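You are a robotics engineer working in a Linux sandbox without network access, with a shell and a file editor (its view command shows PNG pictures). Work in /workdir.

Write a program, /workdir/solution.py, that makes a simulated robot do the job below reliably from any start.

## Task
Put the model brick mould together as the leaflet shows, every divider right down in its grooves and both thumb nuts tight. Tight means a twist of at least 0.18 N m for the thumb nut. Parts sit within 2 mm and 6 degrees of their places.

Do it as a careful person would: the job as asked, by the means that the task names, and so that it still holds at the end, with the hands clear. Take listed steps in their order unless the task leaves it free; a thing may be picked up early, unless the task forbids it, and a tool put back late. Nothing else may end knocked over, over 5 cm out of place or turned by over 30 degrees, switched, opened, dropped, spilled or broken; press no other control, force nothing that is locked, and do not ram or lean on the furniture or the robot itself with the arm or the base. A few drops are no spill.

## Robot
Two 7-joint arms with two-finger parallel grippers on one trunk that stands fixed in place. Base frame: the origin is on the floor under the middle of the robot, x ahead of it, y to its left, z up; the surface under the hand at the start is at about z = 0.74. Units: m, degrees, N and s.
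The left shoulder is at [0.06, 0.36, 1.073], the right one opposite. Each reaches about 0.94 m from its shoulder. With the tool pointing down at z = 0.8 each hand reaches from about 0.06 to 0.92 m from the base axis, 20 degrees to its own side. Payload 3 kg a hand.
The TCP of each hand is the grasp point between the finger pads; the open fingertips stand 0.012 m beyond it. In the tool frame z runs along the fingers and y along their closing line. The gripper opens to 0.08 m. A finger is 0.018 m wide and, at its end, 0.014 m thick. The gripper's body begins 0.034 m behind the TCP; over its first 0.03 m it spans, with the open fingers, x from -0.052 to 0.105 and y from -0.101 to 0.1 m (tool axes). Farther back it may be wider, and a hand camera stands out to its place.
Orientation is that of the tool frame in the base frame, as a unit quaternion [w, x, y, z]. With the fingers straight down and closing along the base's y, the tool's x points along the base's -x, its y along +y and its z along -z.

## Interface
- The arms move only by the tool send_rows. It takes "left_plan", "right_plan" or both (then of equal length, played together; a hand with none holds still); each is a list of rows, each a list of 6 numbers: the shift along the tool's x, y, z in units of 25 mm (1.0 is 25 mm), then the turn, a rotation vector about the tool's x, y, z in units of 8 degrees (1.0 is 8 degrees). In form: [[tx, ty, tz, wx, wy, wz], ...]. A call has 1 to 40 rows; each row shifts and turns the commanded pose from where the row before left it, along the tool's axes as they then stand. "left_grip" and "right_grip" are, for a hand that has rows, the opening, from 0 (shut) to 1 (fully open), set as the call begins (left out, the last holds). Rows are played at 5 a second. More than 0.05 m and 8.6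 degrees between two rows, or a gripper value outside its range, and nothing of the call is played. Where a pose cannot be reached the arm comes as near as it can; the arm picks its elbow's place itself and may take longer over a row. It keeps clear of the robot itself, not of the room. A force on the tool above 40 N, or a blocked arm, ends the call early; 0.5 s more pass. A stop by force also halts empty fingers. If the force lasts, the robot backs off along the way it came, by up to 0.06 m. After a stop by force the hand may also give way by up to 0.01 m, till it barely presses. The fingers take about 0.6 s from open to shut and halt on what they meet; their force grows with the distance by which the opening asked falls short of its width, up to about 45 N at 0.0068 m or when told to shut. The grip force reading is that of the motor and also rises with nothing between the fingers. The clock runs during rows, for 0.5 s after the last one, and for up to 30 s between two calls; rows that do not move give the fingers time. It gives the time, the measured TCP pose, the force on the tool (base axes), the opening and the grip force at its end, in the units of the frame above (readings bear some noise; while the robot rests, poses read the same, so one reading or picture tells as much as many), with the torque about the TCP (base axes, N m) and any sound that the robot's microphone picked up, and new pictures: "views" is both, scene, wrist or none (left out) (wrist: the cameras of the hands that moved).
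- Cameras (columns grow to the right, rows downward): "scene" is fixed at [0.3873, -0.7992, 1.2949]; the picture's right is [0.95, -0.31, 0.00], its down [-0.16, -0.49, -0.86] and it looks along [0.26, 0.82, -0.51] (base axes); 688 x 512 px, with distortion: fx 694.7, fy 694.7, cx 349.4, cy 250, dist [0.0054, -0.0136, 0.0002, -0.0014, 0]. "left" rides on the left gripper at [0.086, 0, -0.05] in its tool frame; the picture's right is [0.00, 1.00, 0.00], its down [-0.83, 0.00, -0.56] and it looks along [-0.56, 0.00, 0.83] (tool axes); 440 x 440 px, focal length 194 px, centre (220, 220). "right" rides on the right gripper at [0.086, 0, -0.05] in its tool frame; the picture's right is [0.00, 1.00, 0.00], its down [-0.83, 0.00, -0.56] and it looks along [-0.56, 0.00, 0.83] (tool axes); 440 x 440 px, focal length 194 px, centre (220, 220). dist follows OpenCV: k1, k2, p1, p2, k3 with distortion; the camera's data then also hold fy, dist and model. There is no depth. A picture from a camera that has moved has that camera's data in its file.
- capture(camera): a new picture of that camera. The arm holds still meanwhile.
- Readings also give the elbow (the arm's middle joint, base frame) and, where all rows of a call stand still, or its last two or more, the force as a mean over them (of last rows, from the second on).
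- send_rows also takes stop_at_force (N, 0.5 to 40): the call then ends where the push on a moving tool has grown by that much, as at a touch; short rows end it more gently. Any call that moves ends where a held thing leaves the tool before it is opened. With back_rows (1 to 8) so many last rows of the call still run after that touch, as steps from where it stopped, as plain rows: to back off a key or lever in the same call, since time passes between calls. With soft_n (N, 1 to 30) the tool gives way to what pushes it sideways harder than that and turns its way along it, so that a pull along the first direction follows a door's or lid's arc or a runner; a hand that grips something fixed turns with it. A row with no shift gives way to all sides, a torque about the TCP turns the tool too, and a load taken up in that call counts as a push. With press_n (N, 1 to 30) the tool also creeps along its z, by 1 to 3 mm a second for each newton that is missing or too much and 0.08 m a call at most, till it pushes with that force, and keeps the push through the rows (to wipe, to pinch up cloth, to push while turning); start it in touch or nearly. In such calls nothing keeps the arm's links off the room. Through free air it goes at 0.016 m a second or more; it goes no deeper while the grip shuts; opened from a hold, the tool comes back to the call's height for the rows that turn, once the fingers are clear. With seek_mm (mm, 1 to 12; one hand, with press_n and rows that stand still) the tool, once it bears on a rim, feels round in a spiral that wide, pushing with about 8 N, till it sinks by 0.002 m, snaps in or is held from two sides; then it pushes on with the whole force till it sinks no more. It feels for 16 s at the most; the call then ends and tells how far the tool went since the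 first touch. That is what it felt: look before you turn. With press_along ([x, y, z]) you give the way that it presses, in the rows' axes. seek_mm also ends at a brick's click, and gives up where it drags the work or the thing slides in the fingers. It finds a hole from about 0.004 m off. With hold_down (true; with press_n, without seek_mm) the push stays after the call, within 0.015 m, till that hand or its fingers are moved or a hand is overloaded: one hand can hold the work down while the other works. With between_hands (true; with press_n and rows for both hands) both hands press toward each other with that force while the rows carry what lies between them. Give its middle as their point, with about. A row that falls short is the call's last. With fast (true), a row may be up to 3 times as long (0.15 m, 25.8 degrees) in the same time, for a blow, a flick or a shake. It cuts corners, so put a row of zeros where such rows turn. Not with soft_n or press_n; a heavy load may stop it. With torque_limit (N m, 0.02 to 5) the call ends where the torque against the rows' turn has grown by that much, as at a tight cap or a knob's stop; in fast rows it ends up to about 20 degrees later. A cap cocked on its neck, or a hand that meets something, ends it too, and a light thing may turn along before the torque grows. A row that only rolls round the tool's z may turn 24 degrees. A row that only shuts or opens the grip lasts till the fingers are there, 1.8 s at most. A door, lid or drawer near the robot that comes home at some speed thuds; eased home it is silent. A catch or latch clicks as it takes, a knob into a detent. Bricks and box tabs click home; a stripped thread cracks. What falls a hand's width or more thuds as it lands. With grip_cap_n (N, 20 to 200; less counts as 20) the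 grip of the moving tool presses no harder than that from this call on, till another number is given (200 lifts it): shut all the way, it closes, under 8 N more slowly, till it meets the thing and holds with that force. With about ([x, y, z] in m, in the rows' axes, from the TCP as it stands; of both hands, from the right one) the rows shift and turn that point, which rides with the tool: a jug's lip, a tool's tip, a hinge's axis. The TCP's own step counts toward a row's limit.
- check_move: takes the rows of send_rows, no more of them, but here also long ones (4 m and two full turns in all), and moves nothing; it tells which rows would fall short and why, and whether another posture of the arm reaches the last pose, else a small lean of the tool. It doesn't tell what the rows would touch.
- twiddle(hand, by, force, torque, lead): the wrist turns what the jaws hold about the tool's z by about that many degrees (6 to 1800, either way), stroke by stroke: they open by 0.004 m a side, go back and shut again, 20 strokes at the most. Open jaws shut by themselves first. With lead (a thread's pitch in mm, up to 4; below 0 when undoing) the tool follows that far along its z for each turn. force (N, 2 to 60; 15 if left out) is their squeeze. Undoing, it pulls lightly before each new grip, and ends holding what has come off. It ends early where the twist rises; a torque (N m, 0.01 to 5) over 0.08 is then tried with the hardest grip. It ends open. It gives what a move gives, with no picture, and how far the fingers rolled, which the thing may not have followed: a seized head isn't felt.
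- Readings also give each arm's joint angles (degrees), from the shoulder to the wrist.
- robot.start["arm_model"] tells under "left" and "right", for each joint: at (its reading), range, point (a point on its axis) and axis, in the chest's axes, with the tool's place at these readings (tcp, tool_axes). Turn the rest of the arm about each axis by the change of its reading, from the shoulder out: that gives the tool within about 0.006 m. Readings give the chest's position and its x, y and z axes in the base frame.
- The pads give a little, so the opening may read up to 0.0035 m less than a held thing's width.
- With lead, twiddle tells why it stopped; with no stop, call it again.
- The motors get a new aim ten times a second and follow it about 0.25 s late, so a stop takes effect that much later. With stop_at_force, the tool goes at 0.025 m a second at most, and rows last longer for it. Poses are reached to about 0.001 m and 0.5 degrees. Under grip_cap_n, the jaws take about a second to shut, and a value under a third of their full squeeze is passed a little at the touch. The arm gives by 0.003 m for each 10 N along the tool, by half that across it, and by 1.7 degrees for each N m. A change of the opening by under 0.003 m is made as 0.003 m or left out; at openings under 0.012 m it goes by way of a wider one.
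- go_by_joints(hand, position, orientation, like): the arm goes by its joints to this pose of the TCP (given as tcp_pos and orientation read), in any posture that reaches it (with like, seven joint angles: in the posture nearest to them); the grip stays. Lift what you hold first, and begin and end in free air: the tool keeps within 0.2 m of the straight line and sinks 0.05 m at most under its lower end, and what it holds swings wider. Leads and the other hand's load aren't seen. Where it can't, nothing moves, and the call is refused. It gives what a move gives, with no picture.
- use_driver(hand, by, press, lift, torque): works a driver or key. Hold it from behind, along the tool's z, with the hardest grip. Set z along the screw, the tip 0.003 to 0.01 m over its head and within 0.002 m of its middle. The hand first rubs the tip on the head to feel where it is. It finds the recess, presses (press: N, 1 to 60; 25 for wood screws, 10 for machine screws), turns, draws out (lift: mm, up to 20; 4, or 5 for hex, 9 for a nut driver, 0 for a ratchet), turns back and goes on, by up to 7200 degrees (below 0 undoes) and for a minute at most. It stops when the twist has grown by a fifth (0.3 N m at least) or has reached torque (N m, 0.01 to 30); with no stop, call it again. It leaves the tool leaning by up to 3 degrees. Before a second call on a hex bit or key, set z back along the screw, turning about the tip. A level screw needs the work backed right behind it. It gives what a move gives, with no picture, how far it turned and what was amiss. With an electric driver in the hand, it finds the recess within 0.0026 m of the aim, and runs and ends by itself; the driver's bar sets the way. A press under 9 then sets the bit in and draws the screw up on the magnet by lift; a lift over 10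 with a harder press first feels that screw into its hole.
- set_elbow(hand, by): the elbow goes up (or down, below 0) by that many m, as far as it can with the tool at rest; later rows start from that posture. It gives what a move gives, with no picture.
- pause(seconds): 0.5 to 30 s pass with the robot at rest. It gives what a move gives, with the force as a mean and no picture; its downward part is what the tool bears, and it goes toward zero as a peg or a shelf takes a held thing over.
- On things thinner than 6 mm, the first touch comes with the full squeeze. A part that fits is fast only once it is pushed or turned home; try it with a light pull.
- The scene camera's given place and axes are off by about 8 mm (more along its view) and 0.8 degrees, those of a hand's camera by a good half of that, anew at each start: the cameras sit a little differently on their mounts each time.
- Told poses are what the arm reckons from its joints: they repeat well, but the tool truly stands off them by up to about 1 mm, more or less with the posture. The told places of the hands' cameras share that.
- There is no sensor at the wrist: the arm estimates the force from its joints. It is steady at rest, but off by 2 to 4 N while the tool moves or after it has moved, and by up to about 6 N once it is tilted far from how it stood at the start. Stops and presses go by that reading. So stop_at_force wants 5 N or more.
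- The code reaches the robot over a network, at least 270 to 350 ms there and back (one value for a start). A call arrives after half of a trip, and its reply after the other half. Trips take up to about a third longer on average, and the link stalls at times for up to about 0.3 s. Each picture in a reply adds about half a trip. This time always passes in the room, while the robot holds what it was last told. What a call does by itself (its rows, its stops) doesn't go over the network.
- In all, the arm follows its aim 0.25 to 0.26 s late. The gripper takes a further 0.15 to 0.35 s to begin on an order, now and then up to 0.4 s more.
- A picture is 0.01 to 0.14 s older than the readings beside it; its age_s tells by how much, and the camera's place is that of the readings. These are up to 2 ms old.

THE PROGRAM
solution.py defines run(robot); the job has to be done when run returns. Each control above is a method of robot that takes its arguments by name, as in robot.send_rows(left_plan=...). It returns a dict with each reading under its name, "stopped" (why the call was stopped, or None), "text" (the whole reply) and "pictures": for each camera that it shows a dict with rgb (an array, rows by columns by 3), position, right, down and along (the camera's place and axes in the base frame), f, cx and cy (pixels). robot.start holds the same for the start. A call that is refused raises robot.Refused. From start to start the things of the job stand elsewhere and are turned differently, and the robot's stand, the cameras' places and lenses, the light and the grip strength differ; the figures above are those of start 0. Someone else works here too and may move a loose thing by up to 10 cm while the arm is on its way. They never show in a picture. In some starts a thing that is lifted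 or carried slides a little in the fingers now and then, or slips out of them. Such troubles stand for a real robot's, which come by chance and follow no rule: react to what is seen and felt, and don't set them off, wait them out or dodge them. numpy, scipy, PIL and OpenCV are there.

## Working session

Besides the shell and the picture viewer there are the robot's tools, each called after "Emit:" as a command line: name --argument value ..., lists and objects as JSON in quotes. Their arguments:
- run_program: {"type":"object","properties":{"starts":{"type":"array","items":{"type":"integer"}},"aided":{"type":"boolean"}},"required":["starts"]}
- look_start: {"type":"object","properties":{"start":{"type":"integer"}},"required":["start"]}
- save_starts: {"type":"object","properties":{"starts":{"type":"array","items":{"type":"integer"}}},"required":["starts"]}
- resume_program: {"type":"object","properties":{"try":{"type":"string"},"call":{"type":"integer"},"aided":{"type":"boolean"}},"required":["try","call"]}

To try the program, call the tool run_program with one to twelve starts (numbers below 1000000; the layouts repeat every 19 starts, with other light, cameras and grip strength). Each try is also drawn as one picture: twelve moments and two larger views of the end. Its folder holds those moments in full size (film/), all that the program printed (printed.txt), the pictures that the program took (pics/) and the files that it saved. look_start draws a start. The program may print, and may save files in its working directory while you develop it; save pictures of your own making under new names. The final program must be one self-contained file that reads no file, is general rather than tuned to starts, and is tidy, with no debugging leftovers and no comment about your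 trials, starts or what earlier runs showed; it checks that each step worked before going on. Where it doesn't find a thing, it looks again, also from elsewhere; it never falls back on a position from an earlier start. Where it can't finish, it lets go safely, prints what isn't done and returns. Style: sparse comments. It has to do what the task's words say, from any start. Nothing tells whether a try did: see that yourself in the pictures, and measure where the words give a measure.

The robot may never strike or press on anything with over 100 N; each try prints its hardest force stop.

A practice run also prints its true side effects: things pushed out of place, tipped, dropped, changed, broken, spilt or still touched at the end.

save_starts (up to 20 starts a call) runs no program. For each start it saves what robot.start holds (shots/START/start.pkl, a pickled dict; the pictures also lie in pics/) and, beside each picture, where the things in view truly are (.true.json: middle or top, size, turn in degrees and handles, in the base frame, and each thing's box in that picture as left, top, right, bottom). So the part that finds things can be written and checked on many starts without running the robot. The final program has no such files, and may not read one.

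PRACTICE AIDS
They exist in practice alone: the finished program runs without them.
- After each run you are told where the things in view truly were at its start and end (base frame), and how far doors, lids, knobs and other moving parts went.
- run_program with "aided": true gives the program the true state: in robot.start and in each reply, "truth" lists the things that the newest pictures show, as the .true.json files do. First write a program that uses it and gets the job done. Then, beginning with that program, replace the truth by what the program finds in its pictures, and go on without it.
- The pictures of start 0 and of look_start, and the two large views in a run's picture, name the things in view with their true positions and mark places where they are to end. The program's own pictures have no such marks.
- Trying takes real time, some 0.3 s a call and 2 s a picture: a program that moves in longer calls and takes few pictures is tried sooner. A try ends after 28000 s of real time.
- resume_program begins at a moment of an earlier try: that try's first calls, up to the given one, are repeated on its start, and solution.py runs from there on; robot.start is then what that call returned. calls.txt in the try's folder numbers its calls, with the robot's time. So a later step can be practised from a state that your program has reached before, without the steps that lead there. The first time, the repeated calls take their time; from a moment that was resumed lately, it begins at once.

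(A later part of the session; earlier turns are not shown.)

```bash
cd /workdir; ls -la src dev; wc -l src/*.py; cat dev/mk.sh; cat dev/dbg.py dev/rec.py
```

```text
dev:
total 12256
drwxr-xr-x 2 agent agent     4096 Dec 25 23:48 .
drwxr-xr-x 9 agent agent     4096 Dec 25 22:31 ..
-rw-r--r-- 1 agent agent     1725 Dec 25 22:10 base.py
-rw-r--r-- 1 agent agent    21397 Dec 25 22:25 cal.pkl
-rw-r--r-- 1 agent agent     1862 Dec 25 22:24 cal1.py
-rw-r--r-- 1 agent agent      897 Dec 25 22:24 cal2.py
-rw-r--r-- 1 agent agent     2249 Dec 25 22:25 cal3.py
-rw-r--r-- 1 agent agent     2917 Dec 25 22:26 cal4.py
-rw-r--r-- 1 agent agent     8485 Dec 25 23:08 cal8.pkl
-rw-r--r-- 1 agent agent      700 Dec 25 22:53 calls.py
-rw-r--r-- 1 agent agent     1347 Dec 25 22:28 col.py
-rw-r--r-- 1 agent agent 12337036 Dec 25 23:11 col8.pkl
-rw-r--r-- 1 agent agent      400 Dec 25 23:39 d8.py
-rw-r--r-- 1 agent agent      307 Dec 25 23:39 dbg.py
-rw-r--r-- 1 agent agent     1483 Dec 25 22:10 e1.py
-rw-r--r-- 1 agent agent     2988 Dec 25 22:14 e2.py
-rw-r--r-- 1 agent agent     2711 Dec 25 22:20 e3.py
-rw-r--r-- 1 agent agent     1819 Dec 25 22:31 e4.py
-rw-r--r-- 1 agent agent     4882 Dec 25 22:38 e5.py
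-rw-r--r-- 1 agent agent     4142 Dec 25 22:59 e6.py
-rw-r--r-- 1 agent agent     1928 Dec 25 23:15 e7.py
-rw-r--r-- 1 agent agent      819 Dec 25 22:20 logio.py
-rwxr-xr-x 1 agent agent      157 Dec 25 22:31 mk.sh
-rw-r--r-- 1 agent agent      566 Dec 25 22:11 mont.py
-rw-r--r-- 1 agent agent      691 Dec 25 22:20 rec.py
-rw-r--r-- 1 agent agent     2101 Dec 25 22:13 rect.py
-rw-r--r-- 1 agent agent      702 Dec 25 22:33 s1.py
-rw-r--r-- 1 agent agent     2394 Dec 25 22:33 s12.pkl
-rw-r--r-- 1 agent agent     1636 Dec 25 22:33 s2.py
-rw-r--r-- 1 agent agent     2556 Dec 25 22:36 s3.py
-rw-r--r-- 1 agent agent     1202 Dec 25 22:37 s4.py
-rw-r--r-- 1 agent agent     1062 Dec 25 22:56 s5.py
-rw-r--r-- 1 agent agent      541 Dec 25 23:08 s6.py
-rw-r--r-- 1 agent agent     2394 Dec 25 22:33 s7.pkl
-rw-r--r-- 1 agent agent     2681 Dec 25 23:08 s7.py
-rw-r--r-- 1 agent agent      143 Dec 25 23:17 t1.py
-rw-r--r-- 1 agent agent     1359 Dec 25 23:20 t2.py
-rw-r--r-- 1 agent agent     1091 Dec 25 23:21 t3.py
-rw-r--r-- 1 agent agent     1757 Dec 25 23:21 t4.py
-rw-r--r-- 1 agent agent      978 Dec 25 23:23 t5.py
-rw-r--r-- 1 agent agent     1771 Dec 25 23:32 t6.py
-rw-r--r-- 1 agent agent      895 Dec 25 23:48 t7.py
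-rw-r--r-- 1 agent agent     1770 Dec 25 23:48 t8.py
-rw-r--r-- 1 agent agent     1296 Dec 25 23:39 viz.py

src:
total 96
drwxr-xr-x 2 agent agent  4096 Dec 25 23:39 .
drwxr-xr-x 9 agent agent  4096 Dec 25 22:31 ..
-rw-r--r-- 1 agent agent  1153 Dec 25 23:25 a_geo.py
-rw-r--r-- 1 agent agent 10310 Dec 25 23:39 b_shape.py
-rw-r--r-- 1 agent agent 13954 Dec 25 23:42 c_view.py
-rw-r--r-- 1 agent agent 10570 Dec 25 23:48 d_find.py
-rw-r--r-- 1 agent agent  5251 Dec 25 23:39 e_arm.py
-rw-r--r-- 1 agent agent  7807 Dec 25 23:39 f_plan.py
-rw-r--r-- 1 agent agent 24707 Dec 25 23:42 g_job.py
   59 src/a_geo.py
  211 src/b_shape.py
  275 src/c_view.py
  213 src/d_find.py
  125 src/e_arm.py
  144 src/f_plan.py
  481 src/g_job.py
 1508 total
#!/bin/bash
# mk.sh extra-files: builds solution.py from src plus dev extras
cd /workdir; cat src/*.py "$@" > solution.py; python3 -m py_compile solution.py

np.set_printoptions(precision=1, suppress=True, linewidth=250)
def note(*a):
    with open('dbg.txt','a') as f: print(*['%.2f'%x if isinstance(x,float) else x for x in a],file=f)
def offset(shape,A,B): return np.r_[apply(inv(A)@B,shape.middle)-shape.middle,untwist(inv(A)@B)[3:]]
def hook(job): return job

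class Recorder:
    """dev only: logs calls and replies"""
    def __init__(self, robot):
        self._r = robot; self.log = []; self.Refused = robot.Refused
        self.start = robot.start
        self._add('start', {}, robot.start)
    def _add(self, name, k, r):
        d = {a: b for a, b in r.items() if a != 'pictures'}
        d['pictures'] = {c: {**p, 'rgb': cv2.imencode('.png', p['rgb'])[1]} for c, p in (r.get('pictures') or {}).items()}
        import pickle
        with open('log.pkl', 'ab') as f: pickle.dump((name, k, d), f)
    def __getattr__(self, name):
        def f(**k):
            r = getattr(self._r, name)(**k); self._add(name, k, r); return r
        return f
```

```bash
cd /workdir; cat src/a_geo.py src/b_shape.py
```

```text
"""Assembles the model brick mould. Lengths in mm, angles in degrees, poses as 4x4 matrices."""
import collections
import functools
import itertools

import cv2
import numpy as np
from scipy.spatial.transform import Rotation

norm = np.linalg.norm


def frame(R=np.eye(3), p=(0, 0, 0)):
    T = np.eye(4)
    T[:3, :3], T[:3, 3] = R, p
    return T


def shift(x=0.0, y=0.0, z=0.0):
    return frame(p=(x, y, z))


def turn(axis, angle):
    return frame(Rotation.from_euler(axis, angle, degrees=True).as_matrix())


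def twist(v):
    return frame(Rotation.from_rotvec(v[3:], degrees=True).as_matrix(), v[:3])


def untwist(T):
    return np.r_[T[:3, 3], Rotation.from_matrix(T[:3, :3]).as_rotvec(degrees=True)]


def inv(T):
    return frame(T[:3, :3].T, -T[:3, :3].T @ T[:3, 3])


def apply(T, X):
    return np.asarray(X, float) @ T[:3, :3].T + T[:3, 3]


def wrap(angle):
    return (angle + 180) % 360 - 180


def heading(T):
    return np.degrees(np.arctan2(T[1, 0], T[0, 0]))


def slant(T):
    return np.degrees(np.arccos(np.clip(T[2, 2], -1, 1)))


def upright(x, y, z, yaw):
    return shift(x, y, z) @ turn('z', yaw)


DOWN = turn('y', 180)


# ---------------------------------------------------------------- shapes

def box(length, width, z0, z1, x=0.0, y=0.0):
    return np.array([[x - length / 2, y - width / 2, z0], [x + length / 2, y + width / 2, z1]])


def corners(b):
    return np.array(list(itertools.product(*b.T)))


class Shape:
    """Boxes less cuts, with upright posts (x, y, radius, z0, z1) and bores of the same form."""
    tint = None

    def __init__(self, solids=(), cuts=(), posts=(), bores=(), pitch=2.0):
        self.posts, self.pitch = list(posts), pitch
        self.boxes, samples = [], []
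        if solids:
            samples += self._carve(list(solids), list(cuts))
        for sense, group in ((1, posts), (-1, bores)):
            for x, y, r, z0, z1 in group:
                for z, up in ((z0, -1), (z1, 1)):
                    for a in np.linspace(0, 2 * np.pi, max(12, int(6.3 * r / pitch)), endpoint=False):
                        out = np.array([np.cos(a), np.sin(a), 0])
                        samples.append((out * r + [x, y, z], [-out[1], out[0], 0], out * sense, [0, 0, up], 1))
        self.points, self.along, self.face_a, self.face_b, self.convex = (
            np.array(c, float) for c in zip(*samples))
        cores = [box(r * k, r * m, z0, z1, x, y) for x, y, r, z0, z1 in posts
                 for k, m in ((1.9, 0.6), (1.41, 1.41), (0.6, 1.9))]
        self.boxes = np.array(self.boxes + cores)
        self.bounds = np.array([self.points.min(0), self.points.max(0)])
        self.middle, self.corners = self.bounds.mean(0), corners(self.bounds)

    def _carve(self, solids, cuts):
        grid = [np.unique(np.round([b[:, k] for b in solids + cuts], 3)) for k in range(3)]
        mids = np.stack(np.meshgrid(*[(g[1:] + g[:-1]) / 2 for g in grid], indexing='ij'), -1)
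        inside = lambda b: ((mids > b[0]) & (mids < b[1])).all(-1)
        full = np.any([inside(b) for b in solids], 0)
        for b in cuts:
            full &= ~inside(b)
        left = full.copy()
        while left.any():
            lo = np.argwhere(left)[0]
            hi = lo + 1
            for k in range(3):
                while hi[k] < full.shape[k] and full[tuple(
                        slice(lo[m], hi[m] + (m == k)) for m in range(3))].all():
                    hi[k] += 1
            left[tuple(slice(a, b) for a, b in zip(lo, hi))] = False
            self.boxes.append([[grid[k][i[k]] for k in range(3)] for i in (lo, hi)])
        samples, axes = [], np.eye(3)
        for k in range(3):
            a, b = (k + 1) % 3, (k + 2) % 3
            cells = np.pad(full, 1).transpose(k, a, b)
            for i, j in itertools.product(range(len(grid[a])), range(len(grid[b]))):
                quads = [tuple(q.ravel()) for q in cells[1:-1, i:i + 2, j:j + 2]]
                start = 0
                for quad, run in itertools.groupby(quads):
                    end = start + len(list(run))
                    lo, hi, start = grid[k][start], grid[k][end], end
                    if sum(quad) % 2 == 0:
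                        continue
                    convex = sum(quad) == 1
                    odd = quad.index(convex)
                    side = np.array([1 - 2 * (odd // 2), 1 - 2 * (odd % 2)]) * (1 if convex else -1)
                    n = max(2, int((hi - lo) / self.pitch))
                    for t in lo + (np.arange(n) + 0.5) * (hi - lo) / n:
                        samples.append((axes[k] * t + axes[a] * grid[a][i] + axes[b] * grid[b][j],
                                        axes[k], axes[a] * side[0], axes[b] * side[1], convex))
        return samples

    def edges(self, eye):
        """Edge points facing the eye, their direction, and the outward direction of outline points."""
        ray = eye - self.points
        ray /= norm(ray, axis=1, keepdims=True)
        a, b = (ray * self.face_a).sum(1), (ray * self.face_b).sum(1)
        keep = np.where(self.convex > 0, np.maximum(a, b), np.minimum(a, b)) > 0.03
        points, along = [self.points[keep]], [self.along[keep]]
        out, rim = [(self.face_a + self.face_b)[keep] / 1.414], [(np.minimum(a, b) < 0.03)[keep]]
        for x, y, r, z0, z1 in self.posts:
            d = eye[:2] - (x, y)
            if norm(d) > 1.5 * r:
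                z = np.arange(z0 + 1, z1 - 0.9, self.pitch / 2)
                for sign in (-1, 1):
                    angle = np.arctan2(d[1], d[0]) + sign * np.arccos(r / norm(d))
                    n = np.tile([np.cos(angle), np.sin(angle), 0], (len(z), 1))
                    points.append(n * r + np.c_[0 * z + x, 0 * z + y, z])
                    along.append(np.tile([0.0, 0, 1], (len(z), 1)))
                    out.append(n)
                    rim.append(np.ones(len(z), bool))
        return tuple(np.concatenate(c) for c in (points, along, out, rim))


def hidden(eye, points, boxes):
    """Which of the points lie behind or in one of the boxes, seen from the eye."""
    d = points - eye
    d[np.abs(d) < 1e-9] = 1e-9
    t0, t1 = ((boxes[None, :, k] - eye) / d[:, None] for k in (0, 1))
    near, far = np.minimum(t0, t1).max(2), np.maximum(t0, t1).min(2)
    return ((near < far) & (near < 1) & (far > 0)).any(1)


def depth(points, boxes):
    """How far each point lies outside the boxes; negative inside."""
    middle, half = boxes.mean(1), (boxes[:, 1] - boxes[:, 0]) / 2
    return (np.abs(points[:, None] - middle) - half).max(2).min(1)


def clearance(some, others, enough=10.0):
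    """The least gap between two groups of placed shapes, counted up to `enough`."""
    for (a, A), (b, B) in itertools.product(some, others):
        T = inv(B) @ A
        pairs = ((a, b, T), (b, a, inv(T)))
        spans = [(apply(R, s.corners), t.bounds) for s, t, R in pairs]
        if max(np.maximum(c.min(0) - hi, lo - c.max(0)).max() for c, (lo, hi) in spans) < enough:
            enough = min(enough, *(depth(apply(R, s.points), t.boxes).min() for s, t, R in pairs))
    return enough


class Part(Shape):
    """A pinch is (closing axis, width, how far the fingertips pass the contact, contact points).

    The first pinch is the one to fit the part with. `entry` is the height over its seat at which the
    part first meets its guides; `twins` are the turns that leave it unchanged.
    """

    def __init__(self, name, tint, entry, pinches, twins=(), **body):
        super().__init__(**body)
        self.name, self.tint, self.entry, self.pinches = name, tint, entry, pinches
        self.twins = [self.about_middle(T) for T in (np.eye(4), *twins)]
        size = self.bounds[1] - self.bounds[0]
        self.rests = [T for T in RESTS if abs(T[2, :3]) @ size < 50]
        self.lever = np.sqrt(size @ size - size ** 2) / 2
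        X = np.random.default_rng(0).uniform(self.bounds[0] - 6, self.bounds[1] + 6, (4000, 3))
        d = depth(X, self.boxes)
        self.core, self.shell = X[d < -0.5][:70] - self.middle, X[(d > 3) & (d < 6)][:70] - self.middle

    def about_middle(self, T):
        return shift(*self.middle) @ T @ shift(*-self.middle)


TABLE = 740.0
DECK = 16.0
SLOTS = (-76.0, -38.0, 0.0, 38.0, 76.0)
STUDS = (-98.0, 98.0)
HALF = turn('z', 180)
RESTS = [turn('x', a) for a in (0, 90, 180, 270)] + [turn('y', a) for a in (90, 270)]

PLATE = Shape([box(240, 100, 0, 16)],
              [box(173, 7, 12, 16)] + [box(230, 15, 12, 16, y=y) for y in (-25, 25)],
              [(x, 0, 3.9, 16, 54) for x in STUDS], pitch=3.0)
BOARD = Shape([box(290, 250, 0, 8)], pitch=8.0)
PLATE.tint, BOARD.tint = 'grey', 'wood'
DESK = Shape([box(3000, 3000, -100, 0)], pitch=1000.0)
LEAFLET = Shape([box(30, 430, 0, 330, x=15)], pitch=8.0)

SPINE = Part('spine', 'grey', 5,
             [(1, 4, 8, [(x, 0, 22) for x in (0, -19, 19, -48, 48)]),
              (1, 4, 7, [(x, 0, 7) for x in (0, -55, 55)]),
              (2, 29, 6, [(x, 0, 14.5) for x in (-19, 19, -57, 57)])],
             [HALF], solids=[box(169, 4, 0, 29)], cuts=[box(4.8, 4, 16.5, 29, x) for x in SLOTS])
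RAIL = Part('rail', 'blue', 5,
            [(1, 12, 7, [(x, 0, 23.5) for x in (0, -19, 19, -48, 48)]),
             (1, 12, 7, [(x, 0, 5.5) for x in (0, -55, 55)]),
             (2, 29, 6, [(x, 0, 14.5) for x in (0, -30, 30, -60, 60)])],
            solids=[box(226, 12, 0, 29)],
            cuts=[box(4.8, 4, 0, 29, x, 4) for x in SLOTS] + [box(19, 12, 25, 29, x) for x in (-97.3, 97.3)])
DIVIDER = Part('divider', 'gold', 24,
               [(0, 20, 6, [(0, 0, 32)]), (0, 45, 6, [(0, 0, 9), (0, 0, 17)]), (2, 39, 6, [(0, 0, 19.5)]),
                (1, 4, 6, [(0, 0, 32), (-15, 0, 10), (15, 0, 10)])],
               [HALF], solids=[box(45, 4, 0, 24), box(20, 4, 24, 39)], cuts=[box(4.7, 4, 0, 12.5)], pitch=1.2)
BAR = Part('bar', 'black', 18,
           [(0, 74, 3.5, [(0, 0, 4.5)]), (1, 18, 6, [(x, 0, 4.5) for x in (0, -24, 24)]),
            (2, 9, 6, [(x, 0, 4.5) for x in (0, -24, 24)])],
           [HALF, turn('x', 180), turn('y', 180)],
           solids=[box(74, 18, 0, 9)], bores=[(0, 0, 4.7, 0, 9)], pitch=1.5)
NUT = Part('nut', 'gold', 9,
           [(1, 25.4, 7, [(0, 0, 20.5)]), (1, 18, 6, [(0, 0, 4)]), (2, 27, 6, [(0, 0, 13.5)])],
           [turn('z', a) for a in range(30, 360, 30)],
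           posts=[(0, 0, 9, 0, 14), (0, 0, 12.7, 14, 27)], pitch=1.5)
PARTS = (SPINE, RAIL, DIVIDER, BAR, NUT)
HOLDERS = {DIVIDER: Shape([box(60, 14, -2, 10)]), SPINE: Shape([box(184, 14, -2, 10)])}

SEATS = ([(SPINE, shift(z=11.2))]
         + [(RAIL, T @ shift(0, -25, 11.2)) for T in (np.eye(4), HALF)]
         + [(DIVIDER, upright(x, 0, DECK, 90)) for x in SLOTS]
         + [(BAR, upright(x, 0, 36.2, 90)) for x in STUDS]
         + [(NUT, shift(x, 0, 45.2)) for x in STUDS])

FINGER = Shape([box(18, 14, -9, 12, y=7), box(20, 19, -20, -9, y=12.5), box(22, 22, -34, -20, y=16)], pitch=3.0)
PALM = Shape([box(87, 202, -110, -34, x=-8.5), box(70, 56, -80, -34, x=70), box(110, 110, -270, -110)], pitch=10.0)


class Thing:
    """A shape at a pose that is kept up to date; it unpacks like a (shape, pose) pair."""

    def __init__(self, shape, pose):
        self.shape, self.pose = shape, pose

    def __iter__(self):
        return iter((self.shape, self.pose))

    @property
    def middle(self):
        return apply(self.pose, self.shape.middle)


def hand_at(pose, gap):
    return [(PALM, pose)] + [(FINGER, pose @ T @ shift(y=gap / 2)) for T in (np.eye(4), HALF)]
```

```bash
cd /workdir; cat src/c_view.py src/d_find.py
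```

```text
# ---------------------------------------------------------------- pictures

MOUNT = shift(86, 0, -50) @ turn('y', -34.2) @ turn('z', 90)


def ramp(x, a, b):
    return np.clip((x - a) / (b - a), 0, 1)


def hand_boxes(gap):
    g = gap / 2
    return np.array([[[-60, -105, -120], [36, 105, -33]]] + [
        np.sort(np.array([[-x, s * (g + y0), z0], [x, s * (g + y1), z1]]), 0) for s in (-1, 1)
        for x, y0, y1, z0, z1 in ((9.6, 0, 16, -9, 12), (11, 4, 24, -20, -6), (12, 6, 28, -40, -17))])


class View:
    """One picture of a hand camera. `tool` is the hand's pose as told, `hand` as corrected by `drift`."""

    def __init__(self, arm, picture, gap):
        self.arm, self.gap, self.rgb = arm, gap, picture['rgb']
        axes = np.array([picture[k] for k in ('right', 'down', 'along')]).T
        told = frame(Rotation.from_matrix(axes).as_matrix(), np.array(picture['position']) * 1000)
        self.told = told @ inv(MOUNT)
        self.f, self.centre = picture['f'], np.array([picture['cx'], picture['cy']]) - 0.5
        self.smooth = cv2.GaussianBlur(self.rgb.astype(np.float32), (0, 0), 0.6)
        self.size = np.array(self.rgb.shape[1::-1])
        self.drift = np.eye(4)

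    @property
    def tool(self):
        return shift(z=-self.arm.bias) @ self.told

    @property
    def hand(self):
        return self.tool @ self.drift

    @property
    def camera(self):
        return self.hand @ self.arm.mount

    def tints(self):
        """For each material, how much each pixel looks like it. The table's colour is the reference."""
        light = np.log(cv2.GaussianBlur(self.rgb.astype(np.float32), (0, 0), 1.0) + 4) - self.arm.table_colour
        red, blue = light[..., 0] - light[..., 1], light[..., 2] - light[..., 1]
        bright = light[..., 1] - np.median(light[:270, :, 1])
        warm = ramp(red - blue, 0.2, 0.4)
        t = {'gold': ramp(-blue - red / 4 + bright / 4, 0.4, 0.62), 'blue': ramp(blue, 0.2, 0.36)}
        t['black'] = ramp(3 * (red + blue) - bright, 1.0, 1.5) * ramp(blue - red, 0.35, 0.2)
        t['grey'] = ramp(red + blue / 4, 0.04, 0.09) * (1 - warm) * (1 - t['blue']) * ramp(bright, -1.3, -0.8)
        t['grey'] = cv2.morphologyEx(t['grey'], cv2.MORPH_OPEN, np.ones((3, 3)))
        t['wood'], t['mould'] = np.maximum(warm, t['blue']), np.max(list(t.values()), 0)
        return {k: v.astype(np.float32) for k, v in t.items()}

    def covered(self, things):
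        """The pixels on which these placed boxes fall."""
        mask = np.zeros(self.size[::-1], np.uint8)
        for boxes, pose in things:
            for b in boxes:
                uv = np.clip(self.project(apply(pose, corners(b))), -5000, 5000)
                cv2.fillConvexPoly(mask, cv2.convexHull(uv.round().astype(np.int32)), 1)
        return cv2.dilate(mask, np.ones((5, 5), np.uint8)) > 0

    def blind(self):
        mask = self.covered([(hand_boxes(self.gap)[1:], self.hand)])
        mask[int(self.project(apply(self.hand, [36, 0, -33]))[1]):] = True
        mask[0] = mask[:, 0] = mask[:, -1] = True
        return mask

    def project(self, X):
        q = apply(inv(self.camera), X)
        return q[..., :2] / np.maximum(q[..., 2:], 1.0) * self.f + self.centre

    def rays(self, uv):
        uv = np.asarray(uv, float)
        return np.concatenate([(uv - self.centre) / self.f, np.ones(uv.shape[:-1] + (1,))], -1) @ self.camera[:3, :3].T

    def ground(self, uv, z):
        eye, d = self.camera[:3, 3], self.rays(uv)
        return eye + d * (z - eye[2]) / np.minimum(d[..., 2:], -1e-3)

    def sees(self, X, own, others):
        """Which points are in the picture and unhidden. Other things may touch them without hiding them."""
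        eye, uv = self.camera[:3, 3], self.project(X)
        ok = ((uv > 4) & (uv < self.size - 5)).all(1) & (apply(inv(self.camera), X)[:, 2] > 15)
        nearer = X + 2.5 * (eye - X) / norm(eye - X, axis=1, keepdims=True)
        for boxes, pose, P in [(hand_boxes(self.gap), self.hand, X), (*own, X)] + [(s.boxes, T, nearer) for s, T in others]:
            start, points, near = apply(inv(pose), eye), apply(inv(pose), P), ok.copy()
            near[ok] = hidden(start, points[ok], np.array([[boxes.min((0, 1)), boxes.max((0, 1))]]))
            ok[near] = ~hidden(start, points[near], boxes)
        return ok

    def outline(self, shape, pose, others=()):
        """Visible edge points: place, pixel, outward normal, whether on the outline, and weight."""
        eye = self.camera[:3, 3]
        points, along, out, rim = shape.edges(apply(inv(pose), eye))
        ok = self.sees(apply(pose, points + 0.25 * out), (shape.boxes, pose), others)
        points, along, out, rim = points[ok], along[ok], out[ok], rim[ok]
        uv = self.project(apply(pose, points))
        t = self.project(apply(pose, points + 0.1 * along)) - uv
        length = norm(t, axis=1) * 10 * shape.pitch
        n = np.c_[-t[:, 1], t[:, 0]] / (norm(t, axis=1, keepdims=True) + 1e-9)
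        n *= np.where(((self.project(apply(pose, points + 0.1 * out)) - uv) * n).sum(1) < 0, -1, 1)[:, None]
        ok = length > 0.4
        return apply(pose, points[ok]), uv[ok], n[ok], rim[ok], np.minimum(length[ok], 3.0) / 3.0

    def profiles(self, image, uv, n, offsets):
        t = np.c_[-n[:, 1], n[:, 0]]
        total = 0
        for s in (-1.0, 0.0, 1.0):
            at = (uv + s * t)[:, None] + offsets[None, :, None] * n[:, None]
            total = total + cv2.remap(image, at.astype(np.float32), None, cv2.INTER_CUBIC, borderMode=cv2.BORDER_REPLICATE)
        return total.reshape(len(uv), len(offsets), -1) / 3

    def slopes(self, uv, n, reach):
        """Contrast along each normal in half-pixel steps, and where it peaks."""
        offsets = np.arange(-reach - 1, reach + 1.01, 0.5)
        p = self.profiles(self.smooth, uv, n, offsets)
        slope = norm(p[:, 2:] - p[:, :-2], axis=2)
        mid = slope[:, 1:-1]
        return offsets[2:-2], slope, mid * ((mid >= slope[:, :-2]) & (mid > slope[:, 2:]))

    def snap_to_edges(self, uv, n, reach):
        """Offset along n to the most likely edge, and that edge's contrast."""
        offsets, slope, peaks = self.slopes(uv, n, reach)
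        k = (np.minimum(peaks, 20 + peaks / 4) * np.exp(-(offsets / reach) ** 2)).argmax(1)
        rows = np.arange(len(uv))
        a, b, c = (slope[rows, k + i] for i in range(3))
        return offsets[k] + np.clip(0.25 * (a - c) / np.minimum(a - 2 * b + c, -1e-6), -0.25, 0.25), peaks[rows, k]

    def merits(self, uv, n, rim, tint, reach):
        """How well each offset along n suits as an edge, and on the outline as the border of the tint."""
        offsets, _, peaks = self.slopes(uv, n, reach)
        bell = np.exp(-(offsets[:, None] - offsets) ** 2 / 1.3).astype(np.float32)
        edge = (ramp(peaks, 4, 18)[:, :, None] * bell).max(1)
        t = self.profiles(self.tints[tint], uv, n, np.arange(-reach - 3, reach + 3.01, 0.5))[..., 0]
        border = (t[:, :-12] + t[:, 3:-9] - t[:, 9:-3] - t[:, 12:]) / 2
        return edge - 0.4 + rim[:, None] * (border - 0.25)

    def pull(self, X, n):
        """Pixels along n for each mm that X moves."""
        q = apply(inv(self.camera), X)
        g = np.c_[n, -(n * q[:, :2]).sum(1) / q[:, 2]] * self.f / q[:, 2:]
        return g @ self.camera[:3, :3].T


def jacobian(g, X, pose):
    """Change of the pixel offsets when the points X ride on a small twist of `pose`."""
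    g = g @ pose[:3, :3]
    return np.c_[g, np.cross(apply(inv(pose), X), g) * np.pi / 180]


def trust(offset, contrast, reach):
    return ramp(contrast, 4, 16) / (1 + (offset / (0.3 * reach)) ** 2) ** 2 * (2 / reach) ** 2


def pad_edges(view):
    """Edges of the black finger pads: place in the base frame, pixel, outward normal."""
    g, rows = view.gap / 2, []
    for s in (-1, 1):
        rows += [(9.3, s * (g + 9.4), z, 0, s, 0) for z in np.arange(-2, 9.5, 1.5)]
        rows += [(9.3, s * (g + y), 11.0, 0, 0, 1) for y in range(2, 8)]
        rows += [(-8.8, s * (g + y), -3.7, 0, 0, -1) for y in range(2, 7)]
    points, out = np.hsplit(np.array(rows), 2)
    pixel = lambda X: view.project(apply(view.hand, X))
    uv = pixel(points)
    t = pixel(points + 0.1 * np.cross(out, [1, 0, 0])) - uv
    n = np.c_[-t[:, 1], t[:, 0]] / norm(t, axis=1, keepdims=True)
    return apply(view.hand, points), uv, n * np.sign(((pixel(points + 0.1 * out) - uv) * n).sum(1))[:, None]


def lookup(image, uv):
    flat = uv.reshape(-1, uv.shape[-2], 2).astype(np.float32)
    return cv2.remap(image, flat, None, cv2.INTER_LINEAR, borderMode=cv2.BORDER_REPLICATE).reshape(uv.shape[:-1])


def rough_mount(view):
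    """Moves the camera on its mount until the finger pads fall where the picture shows them."""
    light = np.log(view.smooth.mean(2) + 20)
    for span, step, side in ((14, 1.0, 2.0), (1.5, 0.25, 1.2)):
        moves = np.array(list(itertools.product(np.arange(-span, span + 0.01, step), repeat=3)))
        X, _, n = pad_edges(view)
        uv = view.project(X[None] - (moves @ view.hand[:3, :3].T)[:, None])
        score = np.clip(lookup(light, uv + side * n) - lookup(light, uv - side * n), -0.5, 1.2).mean(1)
        view.arm.mount = shift(*moves[score.argmax()]) @ view.arm.mount


def calibrate(views, plate):
    """Fits camera mount and plate pose together to the plate's and the pads' edges."""
    arm, start = views[0].arm, plate
    sigma = np.r_[50, 50, 2, 0.03, 0.03, 20, [6] * 3, [0.6] * 3, ([0.3] * 3 + [0.02] * 3) * len(views)]
    for reach in (8, 8, 6, 6, 4, 4, 3, 3, 2, 2, 2, 2):
        state = np.concatenate([untwist(inv(start) @ plate), untwist(inv(MOUNT) @ arm.mount)]
                               + [untwist(v.drift) for v in views])
        H, b = np.diag(sigma ** -2.0), -state / sigma ** 2
        for i, view in enumerate(views):
            X, uv, n, _, share = view.outline(PLATE, plate)
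            offset, contrast = view.snap_to_edges(uv, n, reach)
            g, weight = view.pull(X, n), share * trust(offset, contrast, reach)
            J = np.zeros((len(X), len(b)))
            J[:, :6], J[:, 6:12] = jacobian(g, X, plate), -jacobian(g, X, view.camera)
            J[:, 12 + 6 * i:18 + 6 * i] = -jacobian(g, X, view.hand)
            H, b = H + J.T @ (J * weight[:, None]), b + J.T @ (weight * offset)
            X, uv, n = pad_edges(view)
            offset, contrast = view.snap_to_edges(uv, n, 3)
            weight = np.clip((contrast - 8) / 12, 0, 1) / (1 + offset ** 2) ** 2
            J = -jacobian(view.pull(X, n), X, view.camera)
            H[6:12, 6:12] += J.T @ (J * weight[:, None])
            b[6:12] += J.T @ (weight * offset)
        d = np.linalg.solve(H, b)
        plate, arm.mount = plate @ twist(d[:6]), arm.mount @ twist(d[6:12])
        for i, view in enumerate(views):
            view.drift = view.drift @ twist(d[12 + 6 * i:18 + 6 * i])
    return plate


def anneal(score, samples, spread, rng, rounds=6):
    """Random search: the best samples breed with ever less spread. Gives the best one and its score."""
    for k in range(rounds):
        value = score(samples, k)
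        best = samples[np.argsort(-value)[:24]]
        samples = np.repeat(best, 20, 0)
        samples[1:] += rng.normal(size=samples[1:].shape) * spread * 0.62 ** k
    return best[0], value.max()


Fit = collections.namedtuple('Fit', 'pose evidence quality')


def align(views, pieces, pose, others, pivot, sigma, sweeps=(12, 5)):
    """Fits the pose of a rigid group of shapes to the pictures.

    `sigma` is the doubt about that pose, as a twist of the frame `pivot`. Each sweep searches so many
    pixels wide; least squares on the nearest edges then gives the last tenths.
    """
    sigma, local, state = np.array(sigma, float), inv(pivot) @ pose, np.zeros(6)
    rng = np.random.default_rng(1)

    def gather(reach, sweep):
        here, rows = pivot @ twist(state), []
        group = [(shape, here @ local @ T) for shape, T in pieces]
        for view, (k, (shape, T)) in itertools.product(views, enumerate(group)):
            X, uv, n, rim, share = view.outline(shape, T, [*group[:k], *group[k + 1:], *others])
            if len(X):
                found = (view.merits(uv, n, rim, shape.tint, reach) if sweep else
                         np.array(view.snap_to_edges(uv, n, reach)).T)
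                rows.append((jacobian(view.pull(X, n), X, here), found, share))
        return [np.concatenate(c) for c in zip(*rows)]

    if not gather(1, False):
        return Fit(pose, 0.0, -1.0)
    for k, reach in enumerate(sweeps):
        J, merit, share = gather(reach, True) or (np.zeros((1, 6)), np.zeros((1, 4 * reach + 1)), np.ones(1))
        some = rng.choice(len(J), 500, p=share / share.sum())
        J, merit = J[some].astype(np.float32), merit[some]
        blurred = [cv2.blur(merit, (w, 1)) for w in (reach | 1, reach // 2 | 1, 3)] + [merit] * 3

        def score(d, level):
            at = np.clip(d.astype(np.float32) @ J.T * 2 + 2 * reach + 0.5, 0, 4 * reach).astype(int)
            return blurred[level][np.arange(500), at].mean(1) - 0.012 * (((state + d) / sigma) ** 2).sum(1)

        spread = np.minimum(sigma, reach / (np.abs(J).mean(0) + 1e-6) / 3)
        first = np.r_[np.zeros((1, 6)), rng.normal(size=(1500, 6)) * spread * 1.2]
        state = untwist(twist(state) @ twist(anneal(score, first, spread / 2, rng)[0]))
    for reach in (2.5, 2, 2):
        J, found, share = gather(reach, False) or (np.zeros((1, 6)), np.zeros((1, 2)), np.ones(1))
        weight = share * trust(*found.T, reach)
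        H, b = np.diag(sigma ** -2) + J.T @ (J * weight[:, None]), J.T @ (weight * found[:, 0]) - state / sigma ** 2
        state = untwist(twist(state) @ twist(np.linalg.solve(H, b)))
    _, merit, share = gather(2, True) or (None, np.zeros((1, 9)), np.ones(1))
    return Fit(pivot @ twist(state) @ local, share @ merit[:, 4], share @ merit[:, 4] / (share.sum() + 5))


# ---------------------------------------------------------------- finding things

def lattice(lo, hi, step):
    return np.stack(np.meshgrid(*[np.arange(a, b + 1e-6, step) for a, b in zip(lo, hi)], indexing='ij'), -1)


def plan_view(views, tint, z):
    """The tint laid flat on the height z in cells of 4 mm, from -1 to 1, and 0 where it wasn't seen."""
    X = lattice((380, -720, z), (1100, 720, z), 4)[:, :, 0]
    total, count = np.zeros((2, *X.shape[:2]), np.float32)
    for view in views:
        uv = view.project(X)
        seen = lookup(view.blind.astype(np.float32), uv) == 0
        total, count = total + seen * (2 * lookup(view.tints[tint], uv) - 1), count + seen
    return X, total / np.maximum(count, 1)


def match_flat(X, picture, template, yaws, allowed):
    """The best place for a template, given as a function of its own x and y."""
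    cells, best = lattice((-220, -220, 0), (220, 220, 0), 4)[:, :, 0], (-1, None)
    for yaw in yaws:
        kernel = template(*np.moveaxis(apply(turn('z', -yaw), cells), -1, 0)[:2]).astype(np.float32)
        kernel /= 2 * np.where(kernel > 0, (kernel > 0).sum(), (kernel < 0).sum())
        score = cv2.filter2D(picture, -1, kernel, borderType=cv2.BORDER_CONSTANT) * allowed
        k = np.unravel_index(score.argmax(), score.shape)
        if score[k] > best[0]:
            best = score[k], upright(*X[k][:2], TABLE, yaw)
    return best


def find_slab(views, shape, tint, near, radius):
    """Score and rough pose of a flat rectangular thing."""
    X, picture = plan_view(views, tint, TABLE + shape.boxes[0, 1, 2] * 0.75)

    def template(x, y):
        out = np.maximum(abs(x) - shape.bounds[1, 0], abs(y) - shape.bounds[1, 1])
        return 1.0 * ((out < 0) & (out > -45)) - ((out > 0) & (out < 20))

    return match_flat(X, picture, template, range(-180, 0, 2), norm(X[..., :2] - near[:2], axis=2) < radius)


def find_leaflet(views, plate):
    """Pose of the leaflet's leaning face, from the line where it stands on the table."""
    X, picture = plan_view(views, 'grey', TABLE)

    def template(x, y):
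        return ((abs(y) < 200) & (x > -22) & (x < 34)) * np.sign(x + 0.01) - ((abs(abs(y) - 225) < 15) & (abs(x - 10) < 10))

    score, foot = match_flat(X, picture, template, range(-20, 21, 2), X[..., 0] > plate[0, 3] + 90)
    return score, foot @ shift(-4) @ turn('y', 34)


def occupancy(views, pixels, tint, known):
    """How far the pictures agree that the points seen at these pixels are filled with the tint."""
    total = count = 0
    for view, uv in zip(views, pixels):
        t = view.tints[tint]
        t = np.where(view.covered([(s.boxes, T) for s, T in known if isinstance(s, Part)]), np.maximum(t, 0.4), t)
        t = np.where(view.covered([(s.boxes, T) for s, T in known if s.tint == tint]), 0.35, t)
        seen = lookup(view.blind.astype(np.float32), uv) == 0
        total, count = total + seen * lookup(np.log(t + 0.1), uv), count + seen
    return np.exp((total - 0.7 * np.maximum(3 - count, 0)) / np.maximum(count, 3)) - 0.1


def nearest_rest(shape, pose):
    """The same pose laid level on the nearest face, and the angle to it."""
    angle, k = min((slant(pose @ inv(T)), k) for k, T in enumerate(shape.rests))
    R = turn('z', heading(pose @ inv(shape.rests[k]))) @ shape.rests[k]
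    return shift(*apply(pose, shape.middle)) @ R @ shift(*-shape.middle), angle


def apart(shape, A, B):
    """The greatest way that a point of the part goes from one pose to the other."""
    X = [[0, 0, 0], [0, 0, 27]] if shape is NUT else shape.corners
    return norm(apply(A, X) - apply(B, X), axis=1).max()


def lowest(shape, pose):
    return apply(pose, shape.points)[:, 2].min()


def floor_under(shape, pose, others):
    """Height of the level surface that the part would come to rest on."""
    X, level = apply(pose, shape.points[::3]), TABLE
    for other, T in others:
        if slant(T) < 3 and other is not DESK:
            P = apply(inv(T), X)[:, None, :2]
            under = ((P > other.boxes[:, 0, :2]) & (P < other.boxes[:, 1, :2])).all(2).sum(0) > 3
            tops = other.boxes[under, 1, 2] + T[2, 3]
            level = max([level, *tops[tops < max(X[:, 2].min() + 5, TABLE + 19 * (other in (BOARD, PLATE)))]])
    return level


def lies_level(shape, pose, others):
    tilt = nearest_rest(shape, pose)[1]
    return (in_holder(shape, pose) or tilt < 1.5) and abs(lowest(shape, pose) - floor_under(shape, pose, others)) < 3.5


def in_holder(shape, pose):
    return shape in HOLDERS and slant(pose) < 10 and abs(pose[2, 3] - TABLE - 10) < 5


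def refine(views, shape, pose, others, doubt, level):
    """Fits a part at rest: level on a face, or leaning anyhow."""
    if level:
        pose = nearest_rest(shape, pose)[0]
        pose = shift(z=floor_under(shape, pose, others) - lowest(shape, pose)) @ pose
        pose = shift(z=2 * in_holder(shape, pose)) @ pose
        lean = 1.0 if in_holder(shape, pose) else 0.1
        pivot = shift(*apply(pose, shape.middle))
        sigma = [doubt, doubt, 0.7, lean, lean / 4, np.degrees(doubt / max(shape.lever))]
        pivot = pivot @ turn('z', heading(pose))
    else:
        pivot, sigma = pose @ shift(*shape.middle), np.r_[[doubt] * 3, np.degrees(doubt / shape.lever)]
    if in_holder(shape, pose):
        others = [*others, (HOLDERS[shape], pose)]
    fit = align(views, [(shape, np.eye(4))], pose, others, pivot, sigma)
    if shape is NUT and 10 < slant(fit.pose) < 170:
        return fit._replace(pose=fit.pose @ turn('z', np.degrees(np.arctan2(fit.pose[2, 1], fit.pose[2, 0]))))
    return fit


def guesses(shape, X, filled, seeds, near=None):
    """For each face that it may lie on, the pose in which the shape best fills the occupied cells."""
    rng, top, found = np.random.default_rng(2), np.array(filled.shape) - 1, []
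    step, spread = X[1, 0, 0, 0] - X[0, 0, 0, 0], np.r_[4, 4, 3, np.minimum(np.degrees(5 / shape.lever), 10)]
    spread[:2] += shape.lever.max() / 15
    for rest in shape.rests:
        def rotations(q):
            return Rotation.from_euler('z', q[:, 6:], degrees=True).as_matrix() @ rest[:3, :3] @ Rotation.from_rotvec(
                q[:, 3:6], degrees=True).as_matrix()

        def score(q, _):
            R = rotations(q)
            P = np.einsum('nij,mj->nmi', R, np.r_[shape.core, shape.shell]) + q[:, None, :3]
            at = np.rint((P - X[0, 0, 0]) / step).astype(int)
            value = filled[tuple(np.moveaxis(np.clip(at, 0, top), -1, 0))] * (at[..., 2] >= 0)
            tilt = np.degrees(np.arccos(np.clip(R[:, 2] @ rest[2, :3], -1, 1)))
            away = 0 if near is None else norm(q[:, :3] - near, axis=1) > 25
            return value[:, :len(shape.core)].mean(1) - 0.7 * value[:, len(shape.core):].mean(1) - 0.002 * tilt - away

        first = np.c_[seeds[rng.integers(len(seeds), size=1500)], np.zeros((1500, 3)), rng.uniform(0, 360, 1500)]
        q, value = anneal(score, first, np.r_[spread, 0], rng, 7)
        found.append((value, frame(rotations(q[None])[0], q[:3]) @ shift(*-shape.middle)))
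    return sorted(found, key=lambda f: -f[0])


def best_reading(views, shape, poses, others, doubt):
    """The best supported of these poses; a part more likely stands upright or lies level than leans."""
    fits = []
    for pose in poses:
        fit = refine(views, shape, pose, others, doubt, True)
        fits.append((fit.evidence * (1.1 if slant(fit.pose) < 10 else 1), fit))
        if nearest_rest(shape, pose)[1] > 3 or fit.quality < 0.6:
            fit = refine(views, shape, pose, others, doubt, False)
            fits.append((fit.evidence * 0.85, fit))
    return max(fits, key=lambda f: f[0])[1]


def flips(shape, pose):
    """The poses that fill nearly the same box but are told apart by the part's details."""
    size, turns = shape.bounds[1] - shape.bounds[0], [np.eye(4)]
    for R in Rotation.create_group('O').as_matrix():
        T = shape.about_middle(frame(R))
        if abs(abs(R) @ size - size).max() < 7 and not any(
                np.allclose(T, S @ twin, atol=1e-6) for S in turns for twin in shape.twins):
            turns.append(T)
    return [pose @ T for T in turns]


def plausible(shape, pose, others):
    """Whether a part could rest so: neither in mid-air nor inside something."""
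    core = apply(pose, shape.core + shape.middle)
    inside = max((depth(apply(inv(T), core), s.boxes) < 0.5).mean() for s, T in others if s not in HOLDERS.values())
    return inside < 0.3 and clearance([(shape, pose)], others) < 4


def find_parts(views, shapes, centre, radius, known, count):
    """Up to so many parts of these shapes of one tint about the centre, apart from the known things."""
    X = lattice((*(centre[:2] - radius), TABLE + 1), (*(centre[:2] + radius), TABLE + 78), 2.5)
    pixels, found = [view.project(X).astype(np.float32) for view in views], []
    open_ = np.all([apply(inv(T), X)[..., 0] < -3 for s, T in known if s is LEAFLET] + [X[..., 2] > 0], 0)
    for _ in range(count + 2):
        filled = occupancy(views, pixels, shapes[0].tint, known) * open_
        seeds = X[filled > 0.6]
        if len(found) == count or len(seeds) < 10:
            break
        options = {shape: guesses(shape, X, filled, seeds) for shape in shapes}
        shape = max(shapes, key=lambda s: options[s][0][0])
        top, spot = options[shape][0][0], apply(options[shape][0][1], shape.middle)
        if top < 0.38:
            break
        readings = []
        for shape in shapes:
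            if len(shapes) > 1:
                options[shape] = guesses(shape, X, filled, seeds[np.argsort(norm(seeds - spot, axis=1))[:300]], spot)
            poses = [pose for k, (value, pose) in enumerate(options[shape])
                     if value > 0.6 * top and (k < 3 or slant(pose) < 30)]
            if poses:
                fit = best_reading(views, shape, poses, known, 3)
                readings.append((best_reading(views, shape, flips(shape, fit.pose), known, 2), shape))
        some = filled > 0.2
        open_[some] &= norm(X[some] - spot, axis=1) > 15
        if readings:
            fit, shape = max(readings, key=lambda r: r[0].evidence)
            note('found', shape.name, apply(fit.pose, shape.middle), '%.0f hull %.2f q %.2f' % (slant(fit.pose), top, fit.quality))  # dbg
            open_[some] &= depth(apply(inv(fit.pose), X[some]), shape.bounds[None]) > 4
            if fit.quality > 0.33 and plausible(shape, fit.pose, known):
                found.append(Thing(shape, fit.pose))
                known = [*known, found[-1]]
    return found
```

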